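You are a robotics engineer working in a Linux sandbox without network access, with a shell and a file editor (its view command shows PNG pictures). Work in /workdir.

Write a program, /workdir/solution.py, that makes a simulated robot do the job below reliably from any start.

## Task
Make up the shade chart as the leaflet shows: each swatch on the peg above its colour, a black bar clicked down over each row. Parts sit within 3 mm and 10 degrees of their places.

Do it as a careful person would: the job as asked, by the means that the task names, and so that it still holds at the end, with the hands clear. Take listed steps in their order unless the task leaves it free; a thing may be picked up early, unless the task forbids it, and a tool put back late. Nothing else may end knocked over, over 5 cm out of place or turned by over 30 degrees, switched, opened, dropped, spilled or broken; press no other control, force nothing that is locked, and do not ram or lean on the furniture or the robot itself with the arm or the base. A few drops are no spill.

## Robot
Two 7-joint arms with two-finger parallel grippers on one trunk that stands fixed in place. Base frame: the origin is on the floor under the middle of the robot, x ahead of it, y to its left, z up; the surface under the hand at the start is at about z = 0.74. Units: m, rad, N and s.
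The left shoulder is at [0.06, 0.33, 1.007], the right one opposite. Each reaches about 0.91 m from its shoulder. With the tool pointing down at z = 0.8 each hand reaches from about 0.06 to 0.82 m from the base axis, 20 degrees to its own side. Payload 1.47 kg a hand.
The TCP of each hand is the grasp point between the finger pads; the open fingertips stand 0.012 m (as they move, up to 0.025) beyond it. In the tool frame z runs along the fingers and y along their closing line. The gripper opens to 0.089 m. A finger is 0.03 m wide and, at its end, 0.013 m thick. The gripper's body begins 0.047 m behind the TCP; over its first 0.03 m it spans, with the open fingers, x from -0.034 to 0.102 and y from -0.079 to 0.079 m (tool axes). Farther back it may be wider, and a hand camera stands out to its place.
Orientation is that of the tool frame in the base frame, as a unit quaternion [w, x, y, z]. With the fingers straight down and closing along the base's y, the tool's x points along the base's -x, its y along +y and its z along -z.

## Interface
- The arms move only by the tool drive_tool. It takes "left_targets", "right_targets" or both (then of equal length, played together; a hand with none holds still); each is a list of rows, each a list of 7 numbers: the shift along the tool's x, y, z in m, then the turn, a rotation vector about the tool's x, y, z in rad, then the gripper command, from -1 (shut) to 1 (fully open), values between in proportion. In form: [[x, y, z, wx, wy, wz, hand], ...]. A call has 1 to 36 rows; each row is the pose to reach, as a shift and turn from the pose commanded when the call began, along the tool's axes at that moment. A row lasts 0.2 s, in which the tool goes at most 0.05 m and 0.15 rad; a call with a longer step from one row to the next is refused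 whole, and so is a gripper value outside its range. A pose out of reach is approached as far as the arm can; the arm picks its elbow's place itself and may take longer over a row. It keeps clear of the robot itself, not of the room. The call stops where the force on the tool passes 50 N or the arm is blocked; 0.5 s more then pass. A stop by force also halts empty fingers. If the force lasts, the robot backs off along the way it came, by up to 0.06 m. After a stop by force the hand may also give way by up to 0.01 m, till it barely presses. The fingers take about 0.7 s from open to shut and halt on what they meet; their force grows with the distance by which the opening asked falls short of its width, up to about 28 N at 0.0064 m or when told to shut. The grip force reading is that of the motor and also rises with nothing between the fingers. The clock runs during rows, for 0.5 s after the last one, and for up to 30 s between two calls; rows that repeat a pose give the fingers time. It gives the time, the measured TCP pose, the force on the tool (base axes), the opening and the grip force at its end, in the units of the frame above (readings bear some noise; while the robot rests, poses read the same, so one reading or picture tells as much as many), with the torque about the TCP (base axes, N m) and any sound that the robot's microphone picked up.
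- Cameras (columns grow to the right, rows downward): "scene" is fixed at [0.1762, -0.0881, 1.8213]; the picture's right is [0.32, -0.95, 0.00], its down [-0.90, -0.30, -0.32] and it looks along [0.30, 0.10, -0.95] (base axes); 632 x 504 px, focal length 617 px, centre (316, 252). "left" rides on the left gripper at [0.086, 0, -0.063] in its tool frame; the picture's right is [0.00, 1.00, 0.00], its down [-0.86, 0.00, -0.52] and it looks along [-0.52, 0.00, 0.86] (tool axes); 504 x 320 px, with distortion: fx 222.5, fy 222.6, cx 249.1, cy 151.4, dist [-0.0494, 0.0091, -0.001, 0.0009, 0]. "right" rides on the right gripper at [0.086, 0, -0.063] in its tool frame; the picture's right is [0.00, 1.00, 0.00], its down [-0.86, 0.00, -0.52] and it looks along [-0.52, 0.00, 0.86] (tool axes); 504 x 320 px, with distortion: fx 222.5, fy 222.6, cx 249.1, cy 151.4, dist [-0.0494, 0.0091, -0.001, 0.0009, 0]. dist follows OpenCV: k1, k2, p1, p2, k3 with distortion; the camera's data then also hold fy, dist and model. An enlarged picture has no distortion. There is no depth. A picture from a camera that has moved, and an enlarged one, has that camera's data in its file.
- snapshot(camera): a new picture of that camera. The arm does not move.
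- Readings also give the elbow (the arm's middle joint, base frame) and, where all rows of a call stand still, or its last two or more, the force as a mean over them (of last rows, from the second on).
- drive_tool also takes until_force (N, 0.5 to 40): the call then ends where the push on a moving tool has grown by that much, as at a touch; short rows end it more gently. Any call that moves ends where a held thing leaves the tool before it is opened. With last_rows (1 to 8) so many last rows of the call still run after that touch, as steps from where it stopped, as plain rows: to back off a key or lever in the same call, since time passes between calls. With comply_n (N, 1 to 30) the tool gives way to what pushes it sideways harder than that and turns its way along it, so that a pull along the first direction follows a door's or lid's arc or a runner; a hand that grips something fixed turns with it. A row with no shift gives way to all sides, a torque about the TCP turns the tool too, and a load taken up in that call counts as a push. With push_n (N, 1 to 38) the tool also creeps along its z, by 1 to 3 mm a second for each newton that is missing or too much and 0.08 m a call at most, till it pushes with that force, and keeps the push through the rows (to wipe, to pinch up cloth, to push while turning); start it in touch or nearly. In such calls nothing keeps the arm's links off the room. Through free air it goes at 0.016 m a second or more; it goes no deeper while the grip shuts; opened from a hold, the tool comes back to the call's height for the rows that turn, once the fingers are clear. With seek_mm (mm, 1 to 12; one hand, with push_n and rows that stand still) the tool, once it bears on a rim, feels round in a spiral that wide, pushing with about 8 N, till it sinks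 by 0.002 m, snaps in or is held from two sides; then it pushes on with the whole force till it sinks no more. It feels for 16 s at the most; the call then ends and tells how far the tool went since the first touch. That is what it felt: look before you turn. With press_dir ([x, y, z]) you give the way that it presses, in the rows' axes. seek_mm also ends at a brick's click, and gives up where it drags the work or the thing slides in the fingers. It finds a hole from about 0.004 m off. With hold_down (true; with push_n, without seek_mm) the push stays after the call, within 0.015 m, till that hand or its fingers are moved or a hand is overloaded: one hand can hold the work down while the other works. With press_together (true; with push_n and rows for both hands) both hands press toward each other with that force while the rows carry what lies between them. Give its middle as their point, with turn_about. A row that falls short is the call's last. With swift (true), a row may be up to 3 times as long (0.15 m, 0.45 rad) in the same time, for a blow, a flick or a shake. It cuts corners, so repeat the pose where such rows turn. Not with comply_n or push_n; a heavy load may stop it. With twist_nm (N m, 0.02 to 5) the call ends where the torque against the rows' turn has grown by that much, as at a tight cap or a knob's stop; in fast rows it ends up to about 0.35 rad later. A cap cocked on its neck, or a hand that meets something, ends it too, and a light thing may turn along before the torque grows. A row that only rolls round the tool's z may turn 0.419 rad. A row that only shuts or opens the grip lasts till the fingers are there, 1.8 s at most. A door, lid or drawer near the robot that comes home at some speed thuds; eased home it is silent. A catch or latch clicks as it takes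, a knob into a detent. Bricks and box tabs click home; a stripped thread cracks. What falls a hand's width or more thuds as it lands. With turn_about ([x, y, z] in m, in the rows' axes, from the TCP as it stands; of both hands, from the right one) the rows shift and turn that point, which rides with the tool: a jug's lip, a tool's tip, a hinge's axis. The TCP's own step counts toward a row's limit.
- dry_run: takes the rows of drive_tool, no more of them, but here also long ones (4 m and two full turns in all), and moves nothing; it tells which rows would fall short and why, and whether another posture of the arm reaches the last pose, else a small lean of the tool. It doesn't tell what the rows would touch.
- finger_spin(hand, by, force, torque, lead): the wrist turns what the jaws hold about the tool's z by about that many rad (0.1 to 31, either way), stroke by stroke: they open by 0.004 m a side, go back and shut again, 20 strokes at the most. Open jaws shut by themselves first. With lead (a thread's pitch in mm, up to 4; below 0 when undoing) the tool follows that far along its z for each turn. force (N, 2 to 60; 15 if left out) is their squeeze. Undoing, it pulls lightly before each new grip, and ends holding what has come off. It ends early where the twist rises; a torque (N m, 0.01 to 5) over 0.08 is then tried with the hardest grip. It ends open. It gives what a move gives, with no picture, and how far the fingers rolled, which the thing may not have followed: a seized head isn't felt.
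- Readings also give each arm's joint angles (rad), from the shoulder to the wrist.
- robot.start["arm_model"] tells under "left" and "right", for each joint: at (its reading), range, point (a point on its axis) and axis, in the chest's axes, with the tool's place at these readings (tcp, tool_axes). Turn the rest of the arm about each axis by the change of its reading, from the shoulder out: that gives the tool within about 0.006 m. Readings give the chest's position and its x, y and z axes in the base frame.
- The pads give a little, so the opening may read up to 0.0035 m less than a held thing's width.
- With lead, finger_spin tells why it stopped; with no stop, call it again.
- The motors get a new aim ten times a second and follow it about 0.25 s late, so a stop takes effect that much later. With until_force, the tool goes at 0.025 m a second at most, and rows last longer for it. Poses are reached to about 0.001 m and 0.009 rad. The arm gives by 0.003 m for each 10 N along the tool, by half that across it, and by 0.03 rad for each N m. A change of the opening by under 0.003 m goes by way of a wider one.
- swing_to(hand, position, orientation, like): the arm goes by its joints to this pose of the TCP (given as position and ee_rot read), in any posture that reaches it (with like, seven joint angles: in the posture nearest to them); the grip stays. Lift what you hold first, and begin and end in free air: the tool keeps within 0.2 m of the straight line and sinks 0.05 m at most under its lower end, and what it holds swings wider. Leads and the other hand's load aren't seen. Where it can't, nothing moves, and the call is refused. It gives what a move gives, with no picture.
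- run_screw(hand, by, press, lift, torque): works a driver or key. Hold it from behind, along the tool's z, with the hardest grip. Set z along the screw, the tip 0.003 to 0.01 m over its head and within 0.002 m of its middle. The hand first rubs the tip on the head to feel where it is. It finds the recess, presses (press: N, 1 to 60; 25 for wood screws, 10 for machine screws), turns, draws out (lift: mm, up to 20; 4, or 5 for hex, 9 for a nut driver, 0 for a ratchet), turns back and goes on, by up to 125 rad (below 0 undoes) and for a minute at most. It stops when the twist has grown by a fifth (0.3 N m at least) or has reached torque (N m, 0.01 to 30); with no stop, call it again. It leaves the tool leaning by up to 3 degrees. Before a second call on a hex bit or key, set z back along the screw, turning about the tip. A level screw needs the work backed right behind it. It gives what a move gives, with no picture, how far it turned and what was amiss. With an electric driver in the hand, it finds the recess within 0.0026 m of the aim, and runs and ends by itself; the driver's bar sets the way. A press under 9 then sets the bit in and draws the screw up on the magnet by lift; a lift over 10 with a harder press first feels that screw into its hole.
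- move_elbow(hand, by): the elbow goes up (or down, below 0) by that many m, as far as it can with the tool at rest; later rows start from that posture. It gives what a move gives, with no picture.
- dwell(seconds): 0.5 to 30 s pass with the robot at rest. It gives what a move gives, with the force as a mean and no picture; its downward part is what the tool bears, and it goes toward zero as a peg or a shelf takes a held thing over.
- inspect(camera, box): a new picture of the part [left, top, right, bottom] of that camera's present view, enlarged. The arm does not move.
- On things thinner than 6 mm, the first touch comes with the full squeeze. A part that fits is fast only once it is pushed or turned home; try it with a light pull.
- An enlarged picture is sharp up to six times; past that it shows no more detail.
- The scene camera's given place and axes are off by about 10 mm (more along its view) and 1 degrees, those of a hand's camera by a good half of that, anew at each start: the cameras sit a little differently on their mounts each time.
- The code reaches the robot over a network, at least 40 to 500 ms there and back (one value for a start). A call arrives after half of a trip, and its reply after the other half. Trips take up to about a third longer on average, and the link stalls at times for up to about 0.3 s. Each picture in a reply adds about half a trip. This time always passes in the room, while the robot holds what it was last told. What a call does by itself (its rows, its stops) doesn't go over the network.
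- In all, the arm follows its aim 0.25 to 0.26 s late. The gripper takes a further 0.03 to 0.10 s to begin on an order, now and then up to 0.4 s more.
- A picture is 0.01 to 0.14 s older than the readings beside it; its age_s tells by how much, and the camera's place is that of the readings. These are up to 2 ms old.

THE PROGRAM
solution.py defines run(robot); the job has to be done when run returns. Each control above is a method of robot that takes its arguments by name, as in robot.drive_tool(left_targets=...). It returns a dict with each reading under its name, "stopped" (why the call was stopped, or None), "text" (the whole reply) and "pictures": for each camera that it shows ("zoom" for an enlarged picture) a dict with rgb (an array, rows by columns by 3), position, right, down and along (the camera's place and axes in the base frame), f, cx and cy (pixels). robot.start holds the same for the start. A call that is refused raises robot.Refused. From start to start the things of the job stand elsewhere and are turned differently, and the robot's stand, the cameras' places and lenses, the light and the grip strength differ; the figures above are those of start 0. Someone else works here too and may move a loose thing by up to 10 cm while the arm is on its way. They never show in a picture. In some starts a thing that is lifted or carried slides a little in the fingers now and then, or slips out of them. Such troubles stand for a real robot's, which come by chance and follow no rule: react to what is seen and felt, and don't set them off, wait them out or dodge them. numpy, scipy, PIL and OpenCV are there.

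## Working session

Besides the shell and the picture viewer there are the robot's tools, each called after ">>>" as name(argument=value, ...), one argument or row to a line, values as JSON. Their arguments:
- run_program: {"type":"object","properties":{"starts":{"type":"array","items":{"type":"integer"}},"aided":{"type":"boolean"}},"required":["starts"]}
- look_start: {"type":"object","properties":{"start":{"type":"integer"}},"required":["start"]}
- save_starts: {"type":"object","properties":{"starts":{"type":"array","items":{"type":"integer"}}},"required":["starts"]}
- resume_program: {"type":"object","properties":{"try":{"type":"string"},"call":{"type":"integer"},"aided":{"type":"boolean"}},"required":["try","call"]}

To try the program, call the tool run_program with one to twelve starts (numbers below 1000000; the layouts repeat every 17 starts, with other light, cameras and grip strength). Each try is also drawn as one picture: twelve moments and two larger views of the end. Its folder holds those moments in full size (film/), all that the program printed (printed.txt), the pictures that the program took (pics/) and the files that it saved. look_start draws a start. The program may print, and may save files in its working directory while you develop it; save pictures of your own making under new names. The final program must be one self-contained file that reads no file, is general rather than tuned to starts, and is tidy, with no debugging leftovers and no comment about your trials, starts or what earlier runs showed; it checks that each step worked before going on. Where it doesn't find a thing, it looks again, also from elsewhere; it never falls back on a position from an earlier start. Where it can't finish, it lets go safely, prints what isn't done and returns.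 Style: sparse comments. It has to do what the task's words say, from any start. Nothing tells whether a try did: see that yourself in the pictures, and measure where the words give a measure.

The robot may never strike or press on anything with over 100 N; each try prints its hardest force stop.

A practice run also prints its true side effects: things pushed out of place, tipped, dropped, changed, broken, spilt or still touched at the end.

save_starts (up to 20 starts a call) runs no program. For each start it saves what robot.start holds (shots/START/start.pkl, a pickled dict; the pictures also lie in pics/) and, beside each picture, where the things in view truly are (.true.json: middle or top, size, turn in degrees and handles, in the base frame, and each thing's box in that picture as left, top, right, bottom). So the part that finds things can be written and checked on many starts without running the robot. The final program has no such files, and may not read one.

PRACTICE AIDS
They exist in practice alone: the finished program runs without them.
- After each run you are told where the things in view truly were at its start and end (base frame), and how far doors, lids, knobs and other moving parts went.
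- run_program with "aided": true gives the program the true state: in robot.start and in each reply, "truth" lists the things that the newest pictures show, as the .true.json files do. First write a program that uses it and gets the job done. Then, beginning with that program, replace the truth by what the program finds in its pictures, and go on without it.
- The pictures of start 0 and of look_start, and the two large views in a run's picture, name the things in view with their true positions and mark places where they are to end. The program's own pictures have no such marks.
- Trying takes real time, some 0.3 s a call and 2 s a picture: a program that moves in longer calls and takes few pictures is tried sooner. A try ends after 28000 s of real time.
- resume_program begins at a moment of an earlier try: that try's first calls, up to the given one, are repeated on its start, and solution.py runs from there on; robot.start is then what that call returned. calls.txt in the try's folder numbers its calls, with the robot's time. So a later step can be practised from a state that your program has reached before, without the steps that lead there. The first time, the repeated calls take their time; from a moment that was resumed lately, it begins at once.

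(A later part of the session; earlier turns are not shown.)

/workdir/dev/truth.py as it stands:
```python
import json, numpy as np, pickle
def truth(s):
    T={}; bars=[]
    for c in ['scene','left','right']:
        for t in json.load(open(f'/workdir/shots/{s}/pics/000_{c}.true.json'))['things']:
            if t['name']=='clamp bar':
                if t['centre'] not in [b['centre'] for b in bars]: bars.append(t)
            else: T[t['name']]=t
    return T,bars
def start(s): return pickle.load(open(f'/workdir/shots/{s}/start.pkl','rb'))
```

```bash
cd /workdir && cat src/p9_job.py
```

```text
class Part:
    """A loose part: its seat in the board's frame, and where it lies (None while that is not known)."""

    def __init__(self, name, seat):
        self.name, self.seat = name, seat
        self.T, self.done, self.attempts = None, False, 0


class Swatch(Part):
    model, points, bulk = staticmethod(swatch_model), SWATCH_POINTS, SWATCH_BULK
    grips = Grips.on_tab(), Grips.anyhow()
    # The ways onto the seat, how deep the peg goes in, and how well a pose is known before a close look.
    entries, entry_penalties = pose()[None], np.zeros(1)
    depth = PEG_TOP
    doubt = (0.002, 0.002, 0.0005, 0.06, 0.01, 0.01)


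class Bar(Part):
    model, points, bulk = staticmethod(bar_model), BAR_POINTS, BAR_BULK
    grips = Grips.on_bar(),
    turns = grid((0, np.pi), (0, -0.12, 0.12, -0.2, 0.2, -0.26, 0.26, -0.32, 0.32))
    entries, entry_penalties = pose(yaw=turns[:, 0], roll=turns[:, 1]), 12 * abs(turns[:, 1])
    depth = POST_TOP - POST_SHOULDER
    doubt = (0.002, 0.0015, 0.0015, 0.01, 0.012, 0.005)


def colour_features(colours):
    """Hue counts for more than brightness."""
    return colours - 0.65 * np.mean(colours, -1, keepdims=True)


class Scene:
    """What is known of the table, and the looks that keep it up to date."""

    def __init__(self, robot):
        self.robot, self.random = robot, np.random.default_rng(0)
        pictures = [Picture(data) for data in robot.start['pictures'].values()]
        board = self.spot_board(pictures)
        wall = min(find_wall(pictures, board, TABLE)[0], 0.5) - 0.02
        self.room = Room(TABLE, wall, board, find_leaflet(pictures, board, TABLE)[0] @ pose(-0.02))
        self.arms = self.left, self.right = Arm(robot, 'left', self.room), Arm(robot, 'right', self.room)
        self.left.other, self.right.other = self.right, self.left
        self.swatches = [Swatch(f'swatch {k + 1}', pose(*peg)) for k, peg in enumerate(PEGS)]
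        self.bars = [Bar(f'bar {k + 1}', pose(x, 0, POST_SHOULDER, np.pi / 2)) for k, x in enumerate(ROWS)]
        self.colours, self.table_points, self.leads = None, [], []

    @staticmethod
    def spot_board(pictures):
        return max((guess for p in pictures for guess in board_guesses(p, pose(0.58, 0, TABLE + BOARD[2]), 0.35, np.pi)), key=score)[0]

    def get_bearings(self):
        pictures = self.calibrate(self.right) + self.calibrate(self.left)
        self.colours = dot_colours(pictures[-5:], self.room.board)
        pictures += self.left.views(np.array([self.room.board[0, 3] + 0.06, 0.33, TABLE]), [0.32])
        self.room.leaflet = find_leaflet(pictures, self.room.board, TABLE)[0]
        self.room.wall = min(find_wall(pictures, self.room.board, TABLE)[0], 0.6) - 0.005

    def calibrate(self, arm):
        """Work out from several views of the board where it lies and how the hand's camera sits on its mount."""
        model = board_model()
        for _ in range(4):
            pictures = arm.views(self.room.board[:3, 3], (0.30, 0.22, 0.26, 0.2, 0.24))
            first, _ = max((find_board(pictures[0], model, self.room.board @ pose(yaw=yaw), 0.16, 1.0) for yaw in (0, np.pi)), key=score)
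            level = pose(*first[:2, 3], self.room.board[2, 3], heading(first))
            seen = [find_board(picture, model, level, 0.03, 0.15)[0] for picture in pictures]
            sightings = [Sighting(p, model, T, 0.002) for p, T in zip(pictures, seen)]

            def misses(x):
                for picture in pictures:
                    picture.remount(x[:6])
                return np.concatenate([s.misses(level @ pose(*x[6:])) for s in sightings])

            spread = [0.005] * 3 + [0.008] * 3 + [0.02, 0.02, 0.0005, 0.05]
            x = adjust(misses, np.zeros(10), spread, (30, 10, 4, 2, 1, 1, 1))
            misses(x)
            board = level @ pose(*x[6:])
            if min(s.agreement(board) for s in sightings) > 0.7:
                arm.mount, self.room.board = x[:6], board
                return pictures
            arm.park()
            self.room.board = self.spot_board([Picture(self.robot.snapshot(camera='scene')['pictures']['scene'])])
        raise Trouble('the board was not found')

    def follow_board(self, picture):
        """The board is loose, so its place is measured anew whenever it matters."""
        model = board_model(*([k for k, part in enumerate(parts) if part.done] for parts in (self.swatches, self.bars)))
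        doubt = (0.003, 0.003, 0.015)
        board, quality = fit([picture], model, lying(self.room.board), doubt, 0.003)
        if quality < 0.8:
            T, _ = find_board(picture, model, self.room.board, 0.13, 0.7)
            moved = fit([picture], model, lying(pose(*T[:2, 3], board[2, 3], heading(T))), doubt, 0.003)
            board, quality = max((board, quality), moved, key=score)
        if quality < 0.65:
            raise Trouble('the board is not where it was')
        self.room.board = board

    @staticmethod
    def look_past(arm, part):
        picture = arm.look()
        picture.hide(apply(arm.T @ arm.held, part.points))
        return picture

    def look_at_board(self, arm):
        for picture in (arm.views(self.room.board[:3, 3] + self.jitter(k * 0.02), [0.26 + 0.03 * k])[0] for k in range(3)):
            with contextlib.suppress(Trouble):
                self.follow_board(picture)
                return picture
        raise Trouble('the board was not found')

    def jitter(self, size):
        return self.random.uniform(-size, size, 3) * (1, 1, 0)

    def may_lie_at(self, T):
        """Whether a loose part could be there: not inside the board, the leaflet or the robot, and not a seated one."""
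        x, y, z = apply(inv(self.room.board), T[:3, 3])
        over_board = abs(x) < BOARD[0] + 0.007 and abs(y) < BOARD[1] + 0.007
        if T[0, 3] < 0.16 or self.room.upright_gaps(T[None, None, :3, 3], 0).min() < 0 or over_board and z < -0.005:
            return False
        return not any(part.done and norm(part.seat[:2, 3] - (x, y)) < 0.008 for part in self.swatches + self.bars)

    def swatch_lookouts(self):
        """Places to look at: where something was lost, beside the board, and then all round."""
        x, y = self.room.board[:2, 3]
        near, far = np.linspace(y + 0.21, self.room.wall - 0.13, 2)
        beside = [(x - 0.11, near), (x + 0.05, near), (x + 0.21, near), (x + 0.21, far), (x + 0.05, far), (x - 0.11, far)]
        around = grid(x + np.array([-0.16, -0.02, 0.12, 0.26]), np.arange(y - 0.22, far + 0.1, 0.15))
        around = sorted(around, key=lambda at: norm(at - (x, near)))
        return [np.array([*at, TABLE]) + self.jitter(0.015) for at in self.leads + beside + around]

    def survey_swatches(self):
        """Find all loose swatches and tell them apart by matching their colours to the dots."""
        wanted = [k for k, swatch in enumerate(self.swatches) if not swatch.done]
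        found, matches = [], []
        for centre in self.swatch_lookouts():
            arm = self.left if centre[1] > self.room.board[1, 3] - 0.05 else self.right
            try:
                picture, = arm.views(centre, [0.28], 0.095)
            except NoWay:
                continue
            for level in (0, BOARD[2])[:1 + (norm(centre - self.room.board[:3, 3]) < 0.18)]:
                found += find_swatches(picture, centre + (0, 0, level), 0.17, self.may_lie_at)
            found.sort(key=score, reverse=True)
            distinct = [f for k, f in enumerate(found) if not any(overlap(f[0], other[0]) for other in found[:k])]
            if distinct:
                tufts = colour_features(np.array([colour for _, _, colour in distinct]) + 0.15)
                cost = cdist(tufts, colour_features(self.colours[wanted]), 'sqeuclidean')
                pairs = zip(*linear_sum_assignment(cost - 0.3 * np.array([[f[1]] for f in distinct])))
                matches = [(wanted[j], distinct[i][0]) for i, j in pairs if cost[i, j] < 0.3]
            if len(matches) == len(wanted):
                break
        for k in wanted:
            self.swatches[k].T = dict(matches).get(k)
        self.table_points += [apply(T, SWATCH_POINTS) for _, T in matches]

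    def survey_bars(self):
        wanted = [bar for bar in self.bars if not bar.done]
        x, y = self.room.board[:2, 3]
        for at in self.leads + [(x, y - 0.26), (x - 0.1, y - 0.36), (x + 0.1, y - 0.36), (x, y), (x, y + 0.26)]:
            centre = np.array([*at, TABLE]) + self.jitter(0.015)
            with contextlib.suppress(NoWay):
                found = find_bars(self.right.views(centre, [0.33] * 4, 0.17), centre, 0.26, self.may_lie_at)
                if found:
                    for bar, (T, _) in itertools.zip_longest(wanted, found[:len(wanted)], fillvalue=(None, 0)):
                        bar.T = T
                    return

    def survey(self, part):
        self.look_at_board(self.left if isinstance(part, Swatch) else self.right)
        self.survey_swatches() if isinstance(part, Swatch) else self.survey_bars()
        if part.T is None:
            raise Lost('it was not found')

    @staticmethod
    def measure(picture, part, T):
        """The part's pose in a picture that should show it near a pose, or None if it is not there."""
        T, quality = fit([picture], part.model, loose(T), part.doubt, 0.002)
        return T if quality > 0.55 else None

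    @staticmethod
    def measure_hold(arm, part):
        """How the part sits between the fingers. One view tells little of depth, so that is kept unless the part has slid."""
        T = arm.T @ arm.held
        points = apply(T, part.points)
        picture = arm.look(points[norm(points - apply(arm.T, CAMERA), axis=1) < 0.14])
        firm, quality = fit([picture], part.model, lying(T), (0.001, 0.0004, 0.005), 0.001)
        if quality < 0.75 or difference(T, firm)[0] > 0.0015:
            slid, better = fit([picture], part.model, loose(T), (0.005, 0.0004, 0.003, 0.005, 0.15, 0.005), 0.002)
            if better > quality + 0.08:
                firm, quality = slid, better
        if quality < 0.4:
            raise Trouble('it has shifted in the fingers')
        arm.held = inv(arm.T) @ firm

    def obstacles(self, part):
        board = self.room.board
        others = [apply(board @ p.seat if p.done else p.T, p.points) for p in self.swatches + self.bars
                  if p is not part and (p.done or p.T is not None)]
        return np.vstack([apply(board, BOARD_POINTS), *others])


class Job(Scene):
    ATTEMPTS = 9
    DETOUR = 4

    def carry_out(self):
        self.get_bearings()
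        while not all(swatch.done for swatch in self.swatches):
            self.fit_all(self.swatches)
            self.review()
        self.fit_all(self.bars)

    def fit_all(self, parts):
        for part in parts:
            while not part.done:
                self.attempt(part)
            self.leads = []

    def attempt(self, part):
        part.attempts += 1
        try:
            if part.T is None:
                self.survey(part)
            arm, grips = self.pick_up(part)
            if grips.exact and np.isfinite(self.seating_costs(arm, part, arm.held[None])[0]):
                self.put_on(arm, part)
            else:
                self.set_down(arm, part)
        except Trouble as trouble:
            self.let_go(part)
            part.T = None
            if part.attempts >= self.ATTEMPTS:
                raise Trouble(f'{part.name}: {trouble}') from trouble
        if part.attempts > self.ATTEMPTS:
            raise Trouble(f'{part.name} does not stay in its place')

    def seating_costs(self, arm, part, holds):
        """How hard it is for the arm to reach the seat with the part held in each of these ways."""
        targets = self.room.board @ part.seat @ part.entries @ inv(holds)[:, None]
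        costs = arm.postures(approach(targets.reshape(-1, 4, 4)), alone=True)[1]
        return (costs.reshape(len(holds), -1) + part.entry_penalties).min(1)

    def choose_grip(self, part):
        """The arm and the kind of grip that are best for the part, and the penalty of each such grip."""
        options = []
        for grips, arm in itertools.product(part.grips, self.arms):
            onward = self.seating_costs(arm, part, inv(grips.poses)) if grips.exact else np.inf
            penalty = grips.penalties + grips.crowding(part.T, self.obstacles(part)) + 0.3 * arm.parked
            penalty += np.minimum(onward, self.DETOUR) if isinstance(part, Swatch) else onward
            penalty += self.random.uniform(0, 0.25 * (part.attempts - 1), len(penalty))
            costs = penalty + arm.postures(approach(part.T @ grips.poses), alone=True)[1]
            options.append(((arm, grips, penalty), -costs.min()))
        return max(options, key=score)[0]

    def pick_up(self, part):
        arm, grips, penalty = self.choose_grip(part)
        arm.take_turn()
        k = arm.go(approach(part.T @ grips.poses), penalty)
        self.leads = [part.T[:2, 3]]
        part.T = self.measure(arm.look(apply(part.T, part.points)), part, part.T)
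        if part.T is None:
            raise Lost('it is no longer where it was')
        target = part.T @ grips.poses[k]
        arm.grip(grips.widths[k] + 0.012)
        if arm.descend(target, (0.02, 0.008, 0.003, 0), 3) > 0.005:
            raise Trouble('something is in the way of the fingers')
        if arm.force[2] > 2:
            arm.slide(raised(arm.T, 0.001))
        arm.grip(0)
        if arm.opening < 0.008 or grips.exact and abs(arm.opening - grips.widths[k]) > 0.002:
            raise Lost(f'the fingers closed to {arm.opening:.3f} m')
        # The fingers centre and align what they grip; only its place along the pads varies.
        arm.held, arm.bulk = inv(grips.poses[k]), part.bulk
        arm.held[[0, 2], 3] = (inv(arm.T) @ part.T)[[0, 2], 3]
        return arm, grips

    def hover_over_seat(self, arm, part):
        """Bring the part to just above its seat; give the tool pose that seats it."""
        for _ in range(4):
            board, held = self.room.board, arm.held
            entry = part.entries[arm.go(approach(board @ part.seat @ part.entries @ inv(held)), part.entry_penalties)]
            self.follow_board(self.look_past(arm, part))
            if difference(board, self.room.board)[0] < 0.01:
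                arm.descend(self.room.board @ part.seat @ entry @ inv(held), [part.depth + 0.01], 3)
                self.follow_board(self.look_past(arm, part))
                self.measure_hold(arm, part)
                if difference(held, arm.held)[1] < 0.15:
                    return self.room.board @ part.seat @ entry @ inv(arm.held)
        raise Trouble('it cannot be lined up with its seat')

    def put_on(self, arm, part):
        heights = part.depth * np.array([1.6, 1.3, 1.1, 0.8, 0.5, 0.2, -0.1])
        for x, y in ((0, 0), (0.0015, 0), (-0.0015, 0), (0, 0.001), (0, -0.001)):
            arm.heard = ''
            target = self.hover_over_seat(arm, part)
            seat = self.room.board @ part.seat
            if arm.descend(seat @ pose(x, y) @ inv(seat) @ target, heights, 4) < 0.6 * part.depth:
                break
        else:
            raise Trouble('it does not go onto its seat')
        arm.release(0.006)
        self.leads = [seat[:2, 3]]
        arm.take_turn()
        part.T = self.measure(arm.look(apply(seat, part.points)), part, seat)
        if isinstance(part, Bar):
            self.click_down(arm, part)
        else:
            part.done = self.in_seat(part, 0.0027, 0.14)

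    def in_seat(self, part, distance, angle):
        if part.T is None:
            return False
        seat, middle = self.room.board @ part.seat, part.points.mean(0)
        return norm(apply(part.T, middle) - apply(seat, middle)) < distance and difference(part.T, seat)[1] < angle

    def click_down(self, arm, bar):
        """Press on both ends with shut fingers; each end snaps home."""
        yaw, lean = grid(np.linspace(0, 2 * np.pi, 12, endpoint=False), (0, 0.25, 0.5)).T
        arm.grip(0)
        for force in (12, 24):
            heights = []
            for end in (-0.08, 0.08):
                poses = self.room.board @ bar.seat @ hand_poses(end, 0, yaw, lean, BAR[2])
                target = poses[arm.go(approach(poses), lean + 0.3 * abs(np.sin(yaw)))]
                heights.append(arm.descend(target, (0.012, 0.005, 0.002, 0, -0.002, -0.004, -0.007, -0.01), force))
                arm.rise()
            level = max(np.abs(heights)) < 0.0025
            if level and arm.heard.count('snap') >= 2:
                break
        bar.done = level and ('snap' in arm.heard or self.in_seat(bar, 0.005, 0.03))
        if not bar.done:
            raise Trouble('it does not click down')

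    def review(self):
        """Another look at all swatches before the bars cover them."""
        self.look_at_board(self.left)
        for row in itertools.batched(self.swatches, len(COLUMNS)):
            seats = [self.room.board @ swatch.seat for swatch in row]
            picture = self.left.look(np.vstack(apply(np.array(seats), SWATCH_POINTS)))
            for swatch, seat in zip(row, seats):
                swatch.T = self.measure(picture, swatch, seat)
                swatch.done = self.in_seat(swatch, 0.003, 0.16)

    def free_places(self, arm, swatch):
        """Poses on the bare table from which a swatch can go on to its peg, and the cost of that."""
        corners = apply(self.room.board, box(*BOARD[:2], 0))
        known = ConvexHull(np.vstack([corners, *self.table_points])[:, :2]).equations
        x, y = self.room.board[:2, 3]
        spots = grid(x + np.arange(-0.2, 0.25, 0.02), y + np.arange(0.17, 0.5, 0.02), [TABLE])
        room = cdist(spots[:, :2], self.obstacles(swatch)[:, :2]).min(1)
        inside = -(spots[:, :2] @ known[:, :2].T + known[:, 2]).max(1)
        rating = 30 * np.maximum(0.055 - room, 0) + 30 * np.maximum(0.02 - inside, 0) + 2 * norm(spots[:, :2] - (x - 0.1, y), axis=1)
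        best = np.argsort(rating)[:16:4]
        index, yaw = grid(best, np.linspace(0, 2 * np.pi, 12, endpoint=False)).T
        places = pose(*spots[index.astype(int)].T, yaw) @ pose(0.02)
        grips, onward = swatch.grips[0], []
        for other in self.arms:
            costs = self.seating_costs(other, swatch, inv(grips.poses)) + grips.penalties
            for k in np.argsort(costs)[:5]:
                onward.append(costs[k] + other.postures(approach(places @ grips.poses[k]), alone=True)[1])
        return places, rating[index.astype(int)] + np.minimum(np.min(onward, 0), 2 * self.DETOUR)

    def set_down(self, arm, part):
        """Lay a swatch on a free spot of the table, or a bar where it came from."""
        places, penalty = self.free_places(arm, part) if isinstance(part, Swatch) else (part.T[None], 0.0)
        place = places[arm.go(approach(places @ inv(arm.held)), penalty)]
        arm.descend(place @ inv(arm.held), (0.02, 0.008, 0.003, 0, -0.003, -0.006), 3)
        arm.release(0.008)
        part.T, self.leads = place, [place[:2, 3]]

    def let_go(self, part):
        """Free both hands without dropping anything."""
        for arm in self.arms:
            with contextlib.suppress(Trouble):
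                if arm.held is not None:
                    self.set_down(arm, part)
            with contextlib.suppress(Trouble):
                if arm.held is not None:
                    arm.descend(arm.T, -np.arange(0.03, arm.T[2, 3] - TABLE + 0.03, 0.03), 3)
            if arm.width == 0:
                self.leads = [arm.T[:2, 3]]
                arm.release(0.008)

    def withdraw(self):
        for arm in self.arms:
            with contextlib.suppress(Trouble):
                arm.park()


def run(robot):
    job = Job(robot)
    try:
        job.carry_out()
    except Trouble as trouble:
        missing = ', '.join(part.name for part in job.swatches + job.bars if not part.done)
        print(f'Stopped because of {trouble}. Not done: {missing or "the last check"}.')
    job.withdraw()
```

```bash
cd /workdir && cat dev/harness.py dev/build.sh dev/ed.py dev/load.py; dev/build.sh e0; ls dev
```

```text
import pickle, time as _time, sys as _sys, traceback as _tb
np.set_printoptions(precision=4, suppress=True, linewidth=250)
LOG = []; FITS = []; DBG = open('debug.txt', 'w', buffering=1); SPY = None
def dbg(*a): print(f'[{SPY.n if SPY else 0} p{len(LOG) - 1}]', *a, file=DBG)
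def _stack(k=2, n=5):
    f = _sys._getframe(k); out = []
    while f and len(out) < n:
        if f.f_code.co_name not in ('<genexpr>', 'wrapped', '<lambda>', 'call'): out.append(f.f_code.co_name)
        f = f.f_back
    return out
class Spy:
    def __init__(self, robot):
        self.r, self.start, self.Refused, self.last, self.n = robot, robot.start, robot.Refused, robot.start, 0
        self.truth = robot.start.get('truth'); self.job = None; self.seen = set()
    def __getattr__(self, name):
        def call(**kw):
            try:
                reply = getattr(self.r, name)(**kw)
            except self.Refused as e:
                dbg('REFUSED', name, e, kw); raise
            self.n += 1
            if reply.get('pictures'):
                self.truth = reply.get('truth')
                side = kw['camera']; arm = getattr(self.job, side, None); pic = list(reply['pictures'].values())[0]
                LOG.append(dict(n=self.n, side=side, stack=_stack(), pic=pic, truth=self.truth, T=getattr(arm, 'T', None), mount=getattr(arm, 'mount', None),
                                opening=getattr(arm, 'opening', None), board=self.job.room.board, held=getattr(arm, 'held', None), done=[p.done for p in self.job.swatches + self.job.bars]))
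            else:
                self.last = reply
                notes = [l[:200] for l in reply['text'].split('\n') if not l.startswith(('left_', 'right_', 'chest', 'time', 'stops so far', 'hardest')) and 'changed by as much' not in l and 'joints allow a turn' not in l]
                if notes: dbg('NOTE', name, _stack()[1:4], notes, reply['stopped'] if reply['stopped'] and 'changed by' not in reply['stopped'] else '')
                if name == 'swing_to':
                    dq = abs(np.array(reply[kw['hand'] + '_joint angles']) - kw['like'])
                    if dq.max() > 0.35: dbg('POSTURE', np.round(kw['like'], 2), reply[kw['hand'] + '_joint angles'])
            return reply
        return call
def _err(T, model):
    out = []
    for t in SPY.truth or []:
        c, a = np.array(t['centre']), np.radians(t['yaw'])
        if model is swatch_model and 'swatch' in t['name']: d = apply(inv(T), c) - (-0.023, 0, 0.006); y = a + np.pi / 2 - heading(T)
        elif model is bar_model and t['name'] == 'clamp bar': d = apply(inv(T), c) - (0, 0, 0.0045); y = (a - heading(T) + np.pi / 2) % np.pi - np.pi / 2
        elif model not in (swatch_model, bar_model) and t['name'] == 'shade board': d = (apply(inv(T), c)) * (1, 1, 0); y = a + np.pi / 2 - heading(T)
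        else: continue
        out.append((norm(d), f"true {t['name'].split()[0]} d {np.round(d * 1000, 1)} yaw {np.degrees((y + np.pi) % (2 * np.pi) - np.pi):.1f} tilt {t['tilt']}"))
    return min(out)[1] if out else ''
_fit = fit
def fit(pictures, model, place, spread, gap):
    T, q = _fit(pictures, model, place, spread, gap)
    st = _stack(); T0 = place(*np.zeros(len(spread))); w = twist(inv(T0) @ T)
    FITS.append(dict(pics=[k for k, l in enumerate(LOG) if any(l['pic'] is p.data for p in pictures)], stack=st, T0=T0, T=T, q=q, spread=spread, gap=gap))
    if st[0] not in ('find_swatches', 'find_board') or (q > 0.7 and st[0] == 'find_swatches'):
        dbg('  fit', '<'.join(st[:2]), f'q {q:.2f} shift', np.round(w[:3] * 1000, 1), np.round(np.degrees(w[3:]), 1), _err(T, model))
    return T, q
def _wrap(cls, name, before=None, after=None):
    f = getattr(cls, name)
    def wrapped(self, *a, **k):
        if before: dbg(before(self, *a, **k))
        try:
            r = f(self, *a, **k)
        except Trouble as e:
            if not getattr(e, 'told', 0):
                e.told = 1; dbg('TROUBLE in', name, type(e).__name__, e); TROUBLES.append(f'{SPY.n}:{name}:{e}')
            raise
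        if after: dbg(after(self, r, *a, **k))
        return r
    setattr(cls, name, wrapped)
TROUBLES = []
_wrap(Job, 'attempt', lambda s, p: f'=== {p.name} attempt {p.attempts + 1} t={SPY.last["time"]}', lambda s, r, p: f'--- done {p.done}')
_wrap(Job, 'calibrate', None, lambda s, r, a: f'cal {a.side} {a.mount} board {s.room.board[:3, 3]} {heading(s.room.board):.3f} {_err(s.room.board, None)}')
_wrap(Job, 'get_bearings', None, lambda s, r: f'wall {s.room.wall:.3f} leaflet {s.room.leaflet[:3, 3]} {heading(s.room.leaflet):.2f}')
_wrap(Job, 'survey', lambda s, p: f'survey leads {s.leads}', lambda s, r, p: 'surveyed ' + ' '.join(f'{q.name}:{None if q.T is None else np.round(q.T[:3, 3], 3)}' for q in (s.swatches if p in s.swatches else s.bars) if not q.done))
_wrap(Job, 'pick_up', None, lambda s, r, p: f'picked {r[0].side} exact {r[1].exact} opening {r[0].opening} held {np.round(r[0].held[:3, 3] * 1000, 1)} lean {np.degrees(np.arccos(min(1, -r[0].T[2, 2]))):.0f} cam side {r[0].held[0, 0]:.1f}')
for _n in ('put_on', 'set_down', 'review', 'let_go', 'click_down'): _wrap(Job, _n, lambda s, *a, _n=_n: _n)
_wrap(Arm, 'descend', None, lambda s, r, T, h, f: f'  descend {_stack(3)[0]} to {r * 1000:.1f} F {s.force} off {np.round((s.T[:2, 3] - T[:2, 3]) * 1000, 1)} {s.heard}')
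_Job = Job
class Job(_Job):
    def __init__(self, robot):
        SPY.job = self; super().__init__(robot)
_run = run
def run(robot):
    global SPY
    SPY = Spy(robot); t0 = _time.process_time()
    try:
        (experiment if 'experiment' in globals() else _run)(SPY)
    except Exception:
        dbg(_tb.format_exc()); print(_tb.format_exc()[-700:])
    job = SPY.job
    print('t', SPY.last['time'], 'cpu', round(_time.process_time() - t0), 'calls', SPY.n, 'pics', len(LOG), 'attempts', [p.attempts for p in job.swatches + job.bars], [t[:70] for t in TROUBLES[:6]])
    for l in LOG: l['pic'] = dict(l['pic'], rgb=cv2.imencode('.png', l['pic']['rgb'])[1])
    pickle.dump((LOG, dict(room=vars(job.room), mounts={a.side: a.mount for a in job.arms}, fits=FITS)), open('log.pkl', 'wb'))
#!/bin/bash
cd /workdir; cat src/p*.py > /tmp/body.py
if [ -z "$1" ]; then cp /tmp/body.py solution.py; else cat /tmp/body.py dev/harness.py dev/$1.py > solution.py; fi
python -m py_compile solution.py && wc -l solution.py
def sub(f,a,b,n=1):
    f='/workdir/'+f; s=open(f).read(); assert a in s,(f,a); open(f,'w').write(s.replace(a,b,n))
def between(f,a,b,new):
    f='/workdir/'+f; s=open(f).read(); i=s.index(a); j=s.index(b,i) if b else len(s); open(f,'w').write(s[:i]+new+s[j:])
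import glob, pickle, time, sys
for f in sorted(glob.glob('/workdir/src/p*.py')): exec(compile(open(f).read(), f, 'exec'))
from truth import truth, start
np.set_printoptions(precision=4, suppress=True, linewidth=200)
def show(a): return np.clip(np.nan_to_num(np.exp(a))-8,0,255).astype(np.uint8)
def write(im, name='a'): cv2.imwrite(f'/workdir/view/{name}.png', np.ascontiguousarray(im[..., ::-1]))
def tile(ims, cols):
    h=max(i.shape[0] for i in ims); w=max(i.shape[1] for i in ims)
    ims=[np.pad(i,((0,h-i.shape[0]),(0,w-i.shape[1]),(0,0))) for i in ims]; ims+= [0*ims[0]]*(-len(ims)%cols)
    return np.vstack([np.hstack(ims[k:k+cols]) for k in range(0,len(ims),cols)])
def line(im, pic, P, col=(255,0,0), closed=True):
    cv2.polylines(im,[(pic.project(np.array(P))*16).astype(np.int32)],closed,col,1,cv2.LINE_AA,4)
def wrap(a): return (a+np.pi)%(2*np.pi)-np.pi
def true_board(t): return pose(*t['centre'][:2],0.754,np.radians(t['yaw']+90))
def true_swatch(t): return pose(*t['centre'][:2],t['centre'][2]-0.006,np.radians(t['yaw']+90))@pose(0.023)
def log(run):
    L, extra = pickle.load(open(glob.glob(f'/workdir/runs/{run}/log.pkl')[0], 'rb'))
    for l in L:
        l['pic'] = dict(l['pic'], rgb=cv2.imdecode(l['pic']['rgb'], 1))
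        l['P'] = Picture(l['pic'], extra['mounts'][l['side']] if l['side'] != 'scene' else np.zeros(6))
        l['things'] = {t['name']: t for t in l['truth'] or []}
    return L, extra
def small(im, k): return cv2.resize(im, None, fx=k, fy=k, interpolation=cv2.INTER_AREA)
NAMES='black brown beige white red orange yellow pink purple blue green grey'.split()
def dots(im, P, shape, T, col=(255,0,0), k=1):
    for u in P.project(apply(T, shape[:, :3])): cv2.circle(im, tuple((((u+.5)*k-.5)*16).astype(int)), 16, col, -1, cv2.LINE_AA, 4)
def overlay(P, model, T, col=(255,0,0), im=None):
    im = P.data['rgb'].copy() if im is None else im
    dots(im, P, model(apply(inv(T), P.origin)), T, col); return im
def bar_error(T, bars):
    def err(b):
        c=apply(T,(0,0,BAR[2]/2)); a=np.radians(b['yaw']); d=c-b['centre']
        return np.r_[1000*(d[0]*np.cos(a)+d[1]*np.sin(a)),1000*(-d[0]*np.sin(a)+d[1]*np.cos(a)),1000*d[2],np.degrees(wrap(2*(heading(T)-a))/2),abs(np.degrees(np.arcsin(T[2,0])))-b['tilt']]
    return min((err(b) for b in bars),key=norm)
def bright(P,g=0.6): return np.clip((P.data['rgb']/255)**g*255,0,255).astype(np.uint8)
def masked(l):
    P=l['P']; finger = np.vstack([grid((-PAD, PAD), (0, 0.013), [0]), grid((-PAD, PAD), (0, 0.022), [-0.055])])
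    for side in (1,-1): P.hide(apply(l['T'], (finger + (0, l['opening'] / 2, fingertip(l['opening']))) * (1, side, 1)))
    return P
def label(im,t): cv2.putText(im,str(t),(4,14),0,0.5,(255,255,0),1,cv2.LINE_AA); return im
1387 solution.py
base.py
build.sh
colours.pkl
e0.py
e1.py
e2.py
e3.py
e4.py
e5.py
e6.py
ed.py
harness.py
kin.py
load.py
m1.py
m2.py
m3.py
m4.py
m5.py
m6.py
m7.py
mont.py
ortho.py
rooms.pkl
t1.py
t10.py
t11.py
t12.py
t13.py
t14.py
t15.py
t16.py
t17.py
t18.py
t19.py
t2.py
t20.py
t21.py
t22.py
t23.py
t24.py
t3.py
t4.py
t5.py
t6.py
t7.py
t8.py
t9.py
truth.py
```

>>> run_program(
  starts=[1,8,9,10,5],
  aided=true,
)

```text
start 1: the program ran to its end; ended at 1483 s after 1032 calls; force stops 0; side effects: none; picture: runs/012_start1/film.png
truly, at the start (base frame, m): shade board middle [0.658, -0.024, 0.759], turned 90.0 degrees; black swatch middle [0.498, 0.409, 0.746], turned 69.0 degrees; brown swatch middle [0.642, 0.236, 0.746], turned -16.0 degrees; beige swatch middle [0.775, 0.15, 0.746], turned -108.0 degrees; white swatch middle [0.508, 0.3, 0.746], turned -167.0 degrees; red swatch middle [0.631, 0.309, 0.746], turned 103.0 degrees; orange swatch middle [0.619, 0.4, 0.746], turned 5.0 degrees; yellow swatch middle [0.757, 0.234, 0.746], turned 138.0 degrees; pink swatch middle [0.694, 0.444, 0.746], turned -115.0 degrees; purple swatch middle [0.476, 0.15, 0.746], turned 6.0 degrees; blue swatch middle [0.567, 0.441, 0.746], turned -178.0 degrees; green swatch middle [0.77, 0.379, 0.746], turned -5.0 degrees; grey swatch middle [0.557, 0.164, 0.746], turned -124.0 degrees; clamp bar middle [0.58, -0.191, 0.754], turned 4.0 degrees; clamp bar middle [0.582, -0.233, 0.754], turned 4.0 degrees; clamp bar middle [0.672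, -0.338, 0.744], turned -23.0 degrees
truly, at the end (base frame, m): shade board middle [0.658, -0.024, 0.759], turned 90.0 degrees; black swatch middle [0.577, -0.092, 0.76], turned 90.0 degrees; brown swatch middle [0.577, -0.046, 0.76], turned 90.0 degrees; beige swatch middle [0.577, 0.0, 0.76], turned 90.0 degrees; white swatch middle [0.577, 0.046, 0.76], turned 90.0 degrees; red swatch middle [0.663, -0.092, 0.76], turned 90.0 degrees; orange swatch middle [0.662, -0.047, 0.76], turned 90.0 degrees; yellow swatch middle [0.663, -0.001, 0.76], turned 90.0 degrees; pink swatch middle [0.663, 0.045, 0.76], turned 90.0 degrees; purple swatch middle [0.749, -0.093, 0.76], turned 90.0 degrees; blue swatch middle [0.749, -0.048, 0.76], turned 90.0 degrees; green swatch middle [0.749, -0.001, 0.76], turned 90.0 degrees; grey swatch middle [0.749, 0.045, 0.76], turned 90.0 degrees; clamp bar middle [0.64, -0.024, 0.771], turned -90.0 degrees; clamp bar middle [0.554, -0.023, 0.771], turned -90.0 degrees; clamp bar middle [0.726, -0.024, 0.771], turned 90.0 degrees
t 1482.8 cpu 265 calls 1031 pics 202 attempts [1, 1, 1, 3, 1, 1, 1, 1, 1, 1, 2, 1, 4, 6, 2] ['145:put_on:the board is not where it was', '233:put_on:the board is not where it was', '548:put_on:the board is not where it was', '580:put_on:the board is not where it was', '614:put_on:the board is not where it was', '716:put_on:the board is not where it was']

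start 8: the program ran to its end; ended at 646 s after 373 calls; force stops 0; side effects: none; picture: runs/012_start8/film.png
truly, at the start (base frame, m): shade board middle [0.726, -0.091, 0.759], turned -90.0 degrees; black swatch middle [0.923, 0.234, 0.746], turned 136.0 degrees; brown swatch middle [0.672, 0.134, 0.746], turned -155.0 degrees; beige swatch middle [0.532, 0.182, 0.746], turned 167.0 degrees; white swatch middle [0.829, 0.088, 0.746], turned -67.0 degrees; red swatch middle [0.616, 0.409, 0.746], turned 36.0 degrees; orange swatch middle [0.701, 0.3, 0.746], turned -35.0 degrees; yellow swatch middle [0.739, 0.221, 0.746], turned -76.0 degrees; pink swatch middle [0.551, 0.082, 0.746], turned 71.0 degrees; purple swatch middle [0.614, 0.238, 0.746], turned 144.0 degrees; blue swatch middle [0.887, 0.368, 0.746], turned 77.0 degrees; green swatch middle [0.807, 0.167, 0.746], turned 93.0 degrees; grey swatch middle [0.566, 0.326, 0.746], turned -135.0 degrees; clamp bar middle [0.733, -0.265, 0.754], turned 2.0 degrees; clamp bar middle [0.713, -0.44, 0.744], turned -165.0 degrees; clamp bar middle [0.736, -0.349, 0.754], turned 2.0 degrees
truly, at the end (base frame, m): shade board middle [0.726, -0.091, 0.759], turned -90.0 degrees; black swatch middle [0.763, 0.099, 0.746], turned -90.0 degrees; brown swatch middle [0.672, 0.134, 0.746], turned -155.0 degrees; beige swatch middle [0.532, 0.182, 0.746], turned 167.0 degrees; white swatch middle [0.904, 0.11, 0.746], turned -66.0 degrees; red swatch middle [0.616, 0.409, 0.746], turned 36.0 degrees; orange swatch middle [0.701, 0.3, 0.746], turned -35.0 degrees; yellow swatch middle [0.739, 0.221, 0.746], turned -76.0 degrees; pink swatch middle [0.551, 0.082, 0.746], turned 71.0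 degrees; purple swatch middle [0.614, 0.238, 0.746], turned 144.0 degrees; blue swatch middle [0.887, 0.368, 0.746], turned 77.0 degrees; green swatch middle [0.807, 0.167, 0.746], turned 93.0 degrees; grey swatch middle [0.566, 0.326, 0.746], turned -135.0 degrees; clamp bar middle [0.733, -0.265, 0.754], turned 2.0 degrees; clamp bar middle [0.713, -0.44, 0.744], turned -165.0 degrees; clamp bar middle [0.736, -0.349, 0.754], turned 2.0 degrees
Stopped because of swatch 1: the board is not where it was. Not done: swatch 1, swatch 2, swatch 3, swatch 4, swatch 5, swatch 6, swatch 7, swatch 8, swatch 9, swatch 10, swatch 11, swatch 12, bar 1, bar 2, bar 3.
t 646.2 cpu 167 calls 373 pics 96 attempts [9, 0, 0, 0, 0, 0, 0, 0, 0, 0, 0, 0, 0, 0, 0] ['62:pick_up:it is no longer where it was', '94:put_on:the board is not where it was', '137:put_on:the board is not where it was', '180:put_on:the board is not where it was', '222:put_on:the board is not where it was', '266:put_on:the board is not where it was']

start 9: the program ran to its end; ended at 1310 s after 831 calls; force stops 0; side effects: none; picture: runs/012_start9/film.png
truly, at the start (base frame, m): shade board middle [0.659, -0.097, 0.759], turned -91.0 degrees; black swatch middle [0.677, 0.211, 0.746], turned -81.0 degrees; brown swatch middle [0.822, 0.112, 0.746], turned -113.0 degrees; beige swatch middle [0.547, 0.083, 0.746], turned -119.0 degrees; white swatch middle [0.776, 0.308, 0.746], turned 179.0 degrees; red swatch middle [0.576, 0.163, 0.746], turned 35.0 degrees; orange swatch middle [0.605, 0.262, 0.746], turned -99.0 degrees; yellow swatch middle [0.772, 0.188, 0.746], turned 39.0 degrees; pink swatch middle [0.734, 0.077, 0.746], turned 57.0 degrees; purple swatch middle [0.551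, 0.374, 0.746], turned -97.0 degrees; blue swatch middle [0.917, 0.319, 0.746], turned -64.0 degrees; green swatch middle [0.635, 0.077, 0.746], turned 92.0 degrees; grey swatch middle [0.689, 0.37, 0.746], turned -128.0 degrees; clamp bar middle [0.713, -0.267, 0.754], turned -1.0 degrees; clamp bar middle [0.712, -0.308, 0.754], turned -1.0 degrees; clamp bar middle [0.639, -0.408, 0.744], turned -33.0 degrees
truly, at the end (base frame, m): shade board middle [0.659, -0.097, 0.759], turned -91.0 degrees; black swatch middle [0.741, -0.029, 0.76], turned -91.0 degrees; brown swatch middle [0.74, -0.075, 0.76], turned -91.0 degrees; beige swatch middle [0.739, -0.121, 0.76], turned -91.0 degrees; white swatch middle [0.738, -0.166, 0.76], turned -91.0 degrees; red swatch middle [0.654, -0.027, 0.76], turned -91.0 degrees; orange swatch middle [0.655, -0.074, 0.76], turned -91.0 degrees; yellow swatch middle [0.654, -0.119, 0.76], turned -91.0 degrees; pink swatch middle [0.652, -0.165, 0.76], turned -91.0 degrees; purple swatch middle [0.569, -0.026, 0.76], turned -91.0 degrees; blue swatch middle [0.569, -0.072, 0.76], turned -91.0 degrees; green swatch middle [0.567, -0.118, 0.76], turned -92.0 degrees; grey swatch middle [0.567, -0.164, 0.76], turned -91.0 degrees; clamp bar middle [0.677, -0.097, 0.771], turned 89.0 degrees; clamp bar middle [0.591, -0.095, 0.771], turned 89.0 degrees; clamp bar middle [0.763, -0.098, 0.771], turned -91.0 degrees
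t 1309.5 cpu 142 calls 830 pics 143 attempts [1, 1, 1, 2, 1, 1, 3, 2, 1, 2, 1, 1, 1, 1, 1] ['365:put_on:it does not go onto its seat']

start 10: the program ran to its end; ended at 1064 s after 602 calls; force stops 0; side effects: none; picture: runs/012_start10/film.png
truly, at the start (base frame, m): shade board middle [0.63, -0.03, 0.759], turned -90.0 degrees; black swatch middle [0.48, 0.406, 0.746], turned -1.0 degrees; brown swatch middle [0.724, 0.146, 0.746], turned -113.0 degrees; beige swatch middle [0.62, 0.184, 0.746], turned -5.0 degrees; white swatch middle [0.637, 0.287, 0.746], turned -90.0 degrees; red swatch middle [0.818, 0.401, 0.746], turned -20.0 degrees; orange swatch middle [0.451, 0.289, 0.746], turned -166.0 degrees; yellow swatch middle [0.554, 0.371, 0.746], turned 111.0 degrees; pink swatch middle [0.916, 0.295, 0.746], turned 4.0 degrees; purple swatch middle [0.521, 0.307, 0.746], turned -88.0 degrees; blue swatch middle [0.734, 0.438, 0.746], turned -154.0 degrees; green swatch middle [0.811, 0.182, 0.746], turned 8.0 degrees; grey swatch middle [0.539, 0.178, 0.746], turned -89.0 degrees; clamp bar middle [0.718, -0.176, 0.744], turned 0.0 degrees; clamp bar middle [0.669, -0.271, 0.754], turned 0.0 degrees; clamp bar middle [0.665, -0.346, 0.744], turned -179.0 degrees
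truly, at the end (base frame, m): shade board middle [0.63, -0.03, 0.759], turned -90.0 degrees; black swatch middle [0.711, 0.039, 0.76], turned -91.0 degrees; brown swatch middle [0.711, -0.007, 0.76], turned -90.0 degrees; beige swatch middle [0.711, -0.053, 0.76], turned -90.0 degrees; white swatch middle [0.629, 0.156, 0.746], turned -30.0 degrees; red swatch middle [0.818, 0.401, 0.746], turned -20.0 degrees; orange swatch middle [0.451, 0.289, 0.746], turned -166.0 degrees; yellow swatch middle [0.554, 0.371, 0.746], turned 111.0 degrees; pink swatch middle [0.916, 0.295, 0.746], turned 4.0 degrees; purple swatch middle [0.521, 0.307, 0.746], turned -88.0 degrees; blue swatch middle [0.734, 0.438, 0.746], turned -154.0 degrees; green swatch middle [0.811, 0.182, 0.746], turned 8.0 degrees; grey swatch middle [0.539, 0.178, 0.746], turned -89.0 degrees; clamp bar middle [0.718, -0.176, 0.744], turned 0.0 degrees; clamp bar middle [0.669, -0.271, 0.754], turned 0.0 degrees; clamp bar middle [0.665, -0.346, 0.744], turned -179.0 degrees
Stopped because of swatch 4: the board is not where it was. Not done: swatch 4, swatch 5, swatch 6, swatch 7, swatch 8, swatch 9, swatch 10, swatch 11, swatch 12, bar 1, bar 2, bar 3.
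t 1063.9 cpu 262 calls 587 pics 151 attempts [1, 1, 3, 9, 0, 0, 0, 0, 0, 0, 0, 0, 0, 0, 0] ['129:put_on:the board is not where it was', '169:put_on:the board is not where it was', '242:put_on:the board is not where it was', '284:put_on:the right arm cannot get there', '322:put_on:the right arm cannot get there', '365:put_on:the board is not where it was']

start 5: the program ran to its end; ended at 866 s after 673 calls; force stops 0; side effects: none; picture: runs/012_start5/film.png
truly, at the start (base frame, m): shade board middle [0.564, -0.075, 0.759], turned 96.0 degrees; black swatch middle [0.437, 0.412, 0.746], turned 158.0 degrees; brown swatch middle [0.445, 0.116, 0.746], turned -58.0 degrees; beige swatch middle [0.509, 0.35, 0.746], turned 142.0 degrees; white swatch middle [0.619, 0.122, 0.746], turned -96.0 degrees; red swatch middle [0.537, 0.226, 0.746], turned 149.0 degrees; orange swatch middle [0.473, 0.245, 0.746], turned 9.0 degrees; yellow swatch middle [0.612, 0.299, 0.746], turned 78.0 degrees; pink swatch middle [0.395, 0.31, 0.746], turned 9.0 degrees; purple swatch middle [0.54, 0.422, 0.746], turned -96.0 degrees; blue swatch middle [0.771, 0.231, 0.746], turned 62.0 degrees; green swatch middle [0.695, 0.225, 0.746], turned 167.0 degrees; grey swatch middle [0.396, 0.188, 0.746], turned -118.0 degrees; clamp bar middle [0.505, -0.406, 0.744], turned -169.0 degrees; clamp bar middle [0.588, -0.305, 0.754], turned 4.0 degrees; clamp bar middle [0.591, -0.347, 0.754], turned 4.0 degrees
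truly, at the end (base frame, m): shade board middle [0.564, -0.075, 0.759], turned 96.0 degrees; black swatch middle [0.49, -0.151, 0.76], turned 96.0 degrees; brown swatch middle [0.485, -0.106, 0.76], turned 96.0 degrees; beige swatch middle [0.482, -0.059, 0.76], turned 96.0 degrees; white swatch middle [0.477, -0.014, 0.76], turned 96.0 degrees; red swatch middle [0.575, -0.143, 0.76], turned 96.0 degrees; orange swatch middle [0.571, -0.098, 0.76], turned 95.0 degrees; yellow swatch middle [0.567, -0.051, 0.76], turned 96.0 degrees; pink swatch middle [0.562, -0.006, 0.76], turned 96.0 degrees; purple swatch middle [0.661, -0.135, 0.76], turned 96.0 degrees; blue swatch middle [0.656, -0.089, 0.76], turned 96.0 degrees; green swatch middle [0.653, -0.043, 0.76], turned 96.0 degrees; grey swatch middle [0.647, 0.003, 0.76], turned 96.0 degrees; clamp bar middle [0.461, -0.085, 0.771], turned -84.0 degrees; clamp bar middle [0.632, -0.068, 0.771], turned 96.0 degrees; clamp bar middle [0.546, -0.076, 0.771], turned 96.0 degrees
t 865.6 cpu 108 calls 672 pics 121 attempts [1, 1, 1, 1, 1, 1, 1, 1, 2, 1, 1, 1, 1, 1, 1] []
```

```bash
cd /workdir && for s in 1 8 9 10 5; do echo == $s; grep -E "fit follow_board" runs/012_start$s/debug.txt | awk '{for(i=1;i<=NF;i++) if($i=="q") printf "%s ", $(i+1)} END{print ""}'; done; grep -B6 "TROUBLE in put_on" runs/012_start8/debug.txt | head -40
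```

```text
== 1
0.97 0.91 0.72 0.73 0.91 0.75 0.75 0.90 0.72 0.71 0.89 0.76 0.77 0.84 0.60 0.60 0.97 0.88 0.66 0.66 0.91 0.67 0.67 0.87 0.66 0.66 0.87 0.67 0.67 0.89 0.65 0.64 0.97 0.87 0.69 0.69 0.92 0.85 0.86 0.83 0.96 0.86 0.94 0.96 0.97 0.89 0.95 0.90 0.95 0.63 0.68 0.87 0.99 0.99 0.98 0.57 0.57 0.99 0.93 0.52 0.52 1.00 0.64 0.64 1.00 0.68 0.68 0.71 0.71 0.56 0.57 0.90 0.58 0.61 0.96 0.98 0.61 0.61 0.96 0.70 0.71 0.60 0.60 0.65 0.65 0.88 0.66 0.66 0.64 0.64 0.71 0.71 0.91 0.72 0.72 
== 8
0.96 0.96 0.80 0.62 0.62 0.96 0.88 0.63 0.63 0.96 0.87 0.60 0.60 0.96 0.88 0.63 0.63 0.96 0.85 0.55 0.55 0.95 0.86 0.55 0.55 0.96 0.76 0.76 0.57 0.57 
== 9
0.96 0.87 0.75 0.75 0.88 0.89 0.87 0.87 0.86 0.88 0.87 0.77 0.77 0.89 0.66 0.67 0.90 0.72 0.68 0.89 0.67 0.67 0.88 0.68 0.69 0.95 0.91 0.90 0.85 0.92 0.83 0.93 0.76 0.76 0.93 0.81 0.95 0.82 0.93 0.75 0.75 1.00 0.87 0.76 0.75 0.91 0.91 0.97 0.94 0.95 0.91 0.96 0.93 0.96 0.89 1.00 1.00 1.00 1.00 0.97 0.94 0.94 0.72 0.72 
== 10
0.96 0.93 0.68 0.68 0.96 0.71 0.71 0.91 0.70 0.69 0.91 0.83 0.90 0.56 0.56 0.96 0.91 0.63 0.63 0.96 0.98 0.91 0.77 0.77 0.62 0.62 0.95 0.96 0.96 0.96 0.61 0.61 0.95 0.96 0.96 0.96 0.95 0.85 0.61 0.61 
== 5
0.97 0.88 0.78 0.77 0.89 0.75 0.74 0.89 0.81 0.91 0.76 0.76 0.89 0.76 0.76 0.79 0.79 0.79 0.79 0.91 0.82 0.94 0.80 0.80 0.92 0.80 0.80 0.93 0.85 0.92 0.81 0.90 0.88 0.98 0.92 0.96 0.79 0.83 0.95 0.88 0.96 0.94 0.97 0.99 0.99 0.85 1.00 1.00 0.98 0.83 0.96 0.96 0.71 0.70 0.74 0.73 
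[87 p27] picked left exact True opening 0.0162 held [-16.4  -0.   26.3] lean 55 cam side 0.6
[87 p27] put_on
[92 p28]   fit follow_board<hover_over_seat q 0.80 shift [ 1.2 -0.2  0. ] [0. 0. 0.] true shade d [-1.3  1.2  0. ] yaw -0.2 tilt 0
[93 p28]   descend hover_over_seat to 20.0 F [-0.6  0.6 -0.1] off [-1.6 -0.4] 
[94 p29]   fit follow_board<hover_over_seat q 0.62 shift [0.1 0.6 0. ] [ 0.  0. -0.] true shade d [-1.4  0.5  0. ] yaw -0.2 tilt 0
[94 p29]   fit follow_board<hover_over_seat q 0.62 shift [-0.1  0.2  0. ] [ 0.   0.  -0.1] true shade d [-1.4  0.5  0. ] yaw -0.2 tilt 0
[94 p29] TROUBLE in put_on Trouble the board is not where it was
--
[130 p38] picked left exact True opening 0.0157 held [-15.6   0.   26.4] lean 46 cam side 0.7
[130 p38] put_on
[135 p39]   fit follow_board<hover_over_seat q 0.88 shift [ 0.7 -0.6  0. ] [ 0.  0. -0.] true shade d [-1.  1.  0.] yaw -0.3 tilt 0
[136 p39]   descend hover_over_seat to 18.9 F [ 0.6 -0.9  0.4] off [-1.1  0.8] 
[137 p40]   fit follow_board<hover_over_seat q 0.63 shift [0.3 0.1 0. ] [ 0.   0.  -0.1] true shade d [-1.3  0.9  0. ] yaw -0.2 tilt 0
[137 p40]   fit follow_board<hover_over_seat q 0.63 shift [0.2 0.  0. ] [0.  0.  0.1] true shade d [-1.3  0.9  0. ] yaw -0.2 tilt 0
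[137 p40] TROUBLE in put_on Trouble the board is not where it was
--
[173 p49] picked left exact True opening 0.0158 held [-15.6   0.   26. ] lean 46 cam side 0.7
[173 p49] put_on
[178 p50]   fit follow_board<hover_over_seat q 0.87 shift [ 0.7 -0.9  0. ] [ 0.  0. -0.] true shade d [-1.   1.3  0. ] yaw -0.3 tilt 0
[179 p50]   descend hover_over_seat to 20.5 F [ 0.3  0.4 -0.1] off [ 0.4 -0.2] 
[180 p51]   fit follow_board<hover_over_seat q 0.60 shift [0.  0.7 0. ] [ 0.  0. -0.] true shade d [-1.1  0.6  0. ] yaw -0.2 tilt 0
[180 p51]   fit follow_board<hover_over_seat q 0.60 shift [ 0.1 -0.1  0. ] [0.  0.  0.1] true shade d [-1.1  0.6  0. ] yaw -0.2 tilt 0
[180 p51] TROUBLE in put_on Trouble the board is not where it was
--
[216 p60] picked left exact True opening 0.0159 held [-15.3   0.   26.7] lean 46 cam side 0.7
[216 p60] put_on
[220 p61]   fit follow_board<hover_over_seat q 0.88 shift [ 1.8 -0.4  0. ] [0.  0.  0.2] true shade d [-1.3  0.7  0. ] yaw -0.3 tilt 0
[221 p61]   descend hover_over_seat to 21.2 F [ 0.1 -0.1  0.2] off [0.4 0.4] 
[222 p62]   fit follow_board<hover_over_seat q 0.63 shift [-0.4 -0.3  0. ] [ 0.  0. -0.] true shade d [-0.9  0.9  0. ] yaw -0.3 tilt 0
[222 p62]   fit follow_board<hover_over_seat q 0.63 shift [-0.1  0.1  0. ] [ 0.  0. -0.] true shade d [-0.9  0.9  0. ] yaw -0.3 tilt 0
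[222 p62] TROUBLE in put_on Trouble the board is not where it was
--
[260 p71] picked right exact True opening 0.0162 held [-14.2  -0.   27.5] lean 35 cam side 0.8
[260 p71] put_on
[264 p72]   fit follow_board<hover_over_seat q 0.85 shift [-0.  -0.7  0. ] [0. 0. 0.] true shade d [0.2 1.1 0. ] yaw -0.3 tilt 0
[265 p72]   descend hover_over_seat to 20.0 F [-0.9  0.2  0.1] off [0.2 0.1] 
[266 p73]   fit follow_board<hover_over_seat q 0.55 shift [-0.3  0.5  0. ] [ 0.   0.  -0.1] true shade d [0.5 0.6 0. ] yaw -0.2 tilt 0
[266 p73]   fit follow_board<hover_over_seat q 0.55 shift [ 0.  -0.3  0. ] [0. 0. 0.] true shade d [0.5 0.6 0. ] yaw -0.2 tilt 0
[266 p73] TROUBLE in put_on Trouble the board is not where it was
--
```

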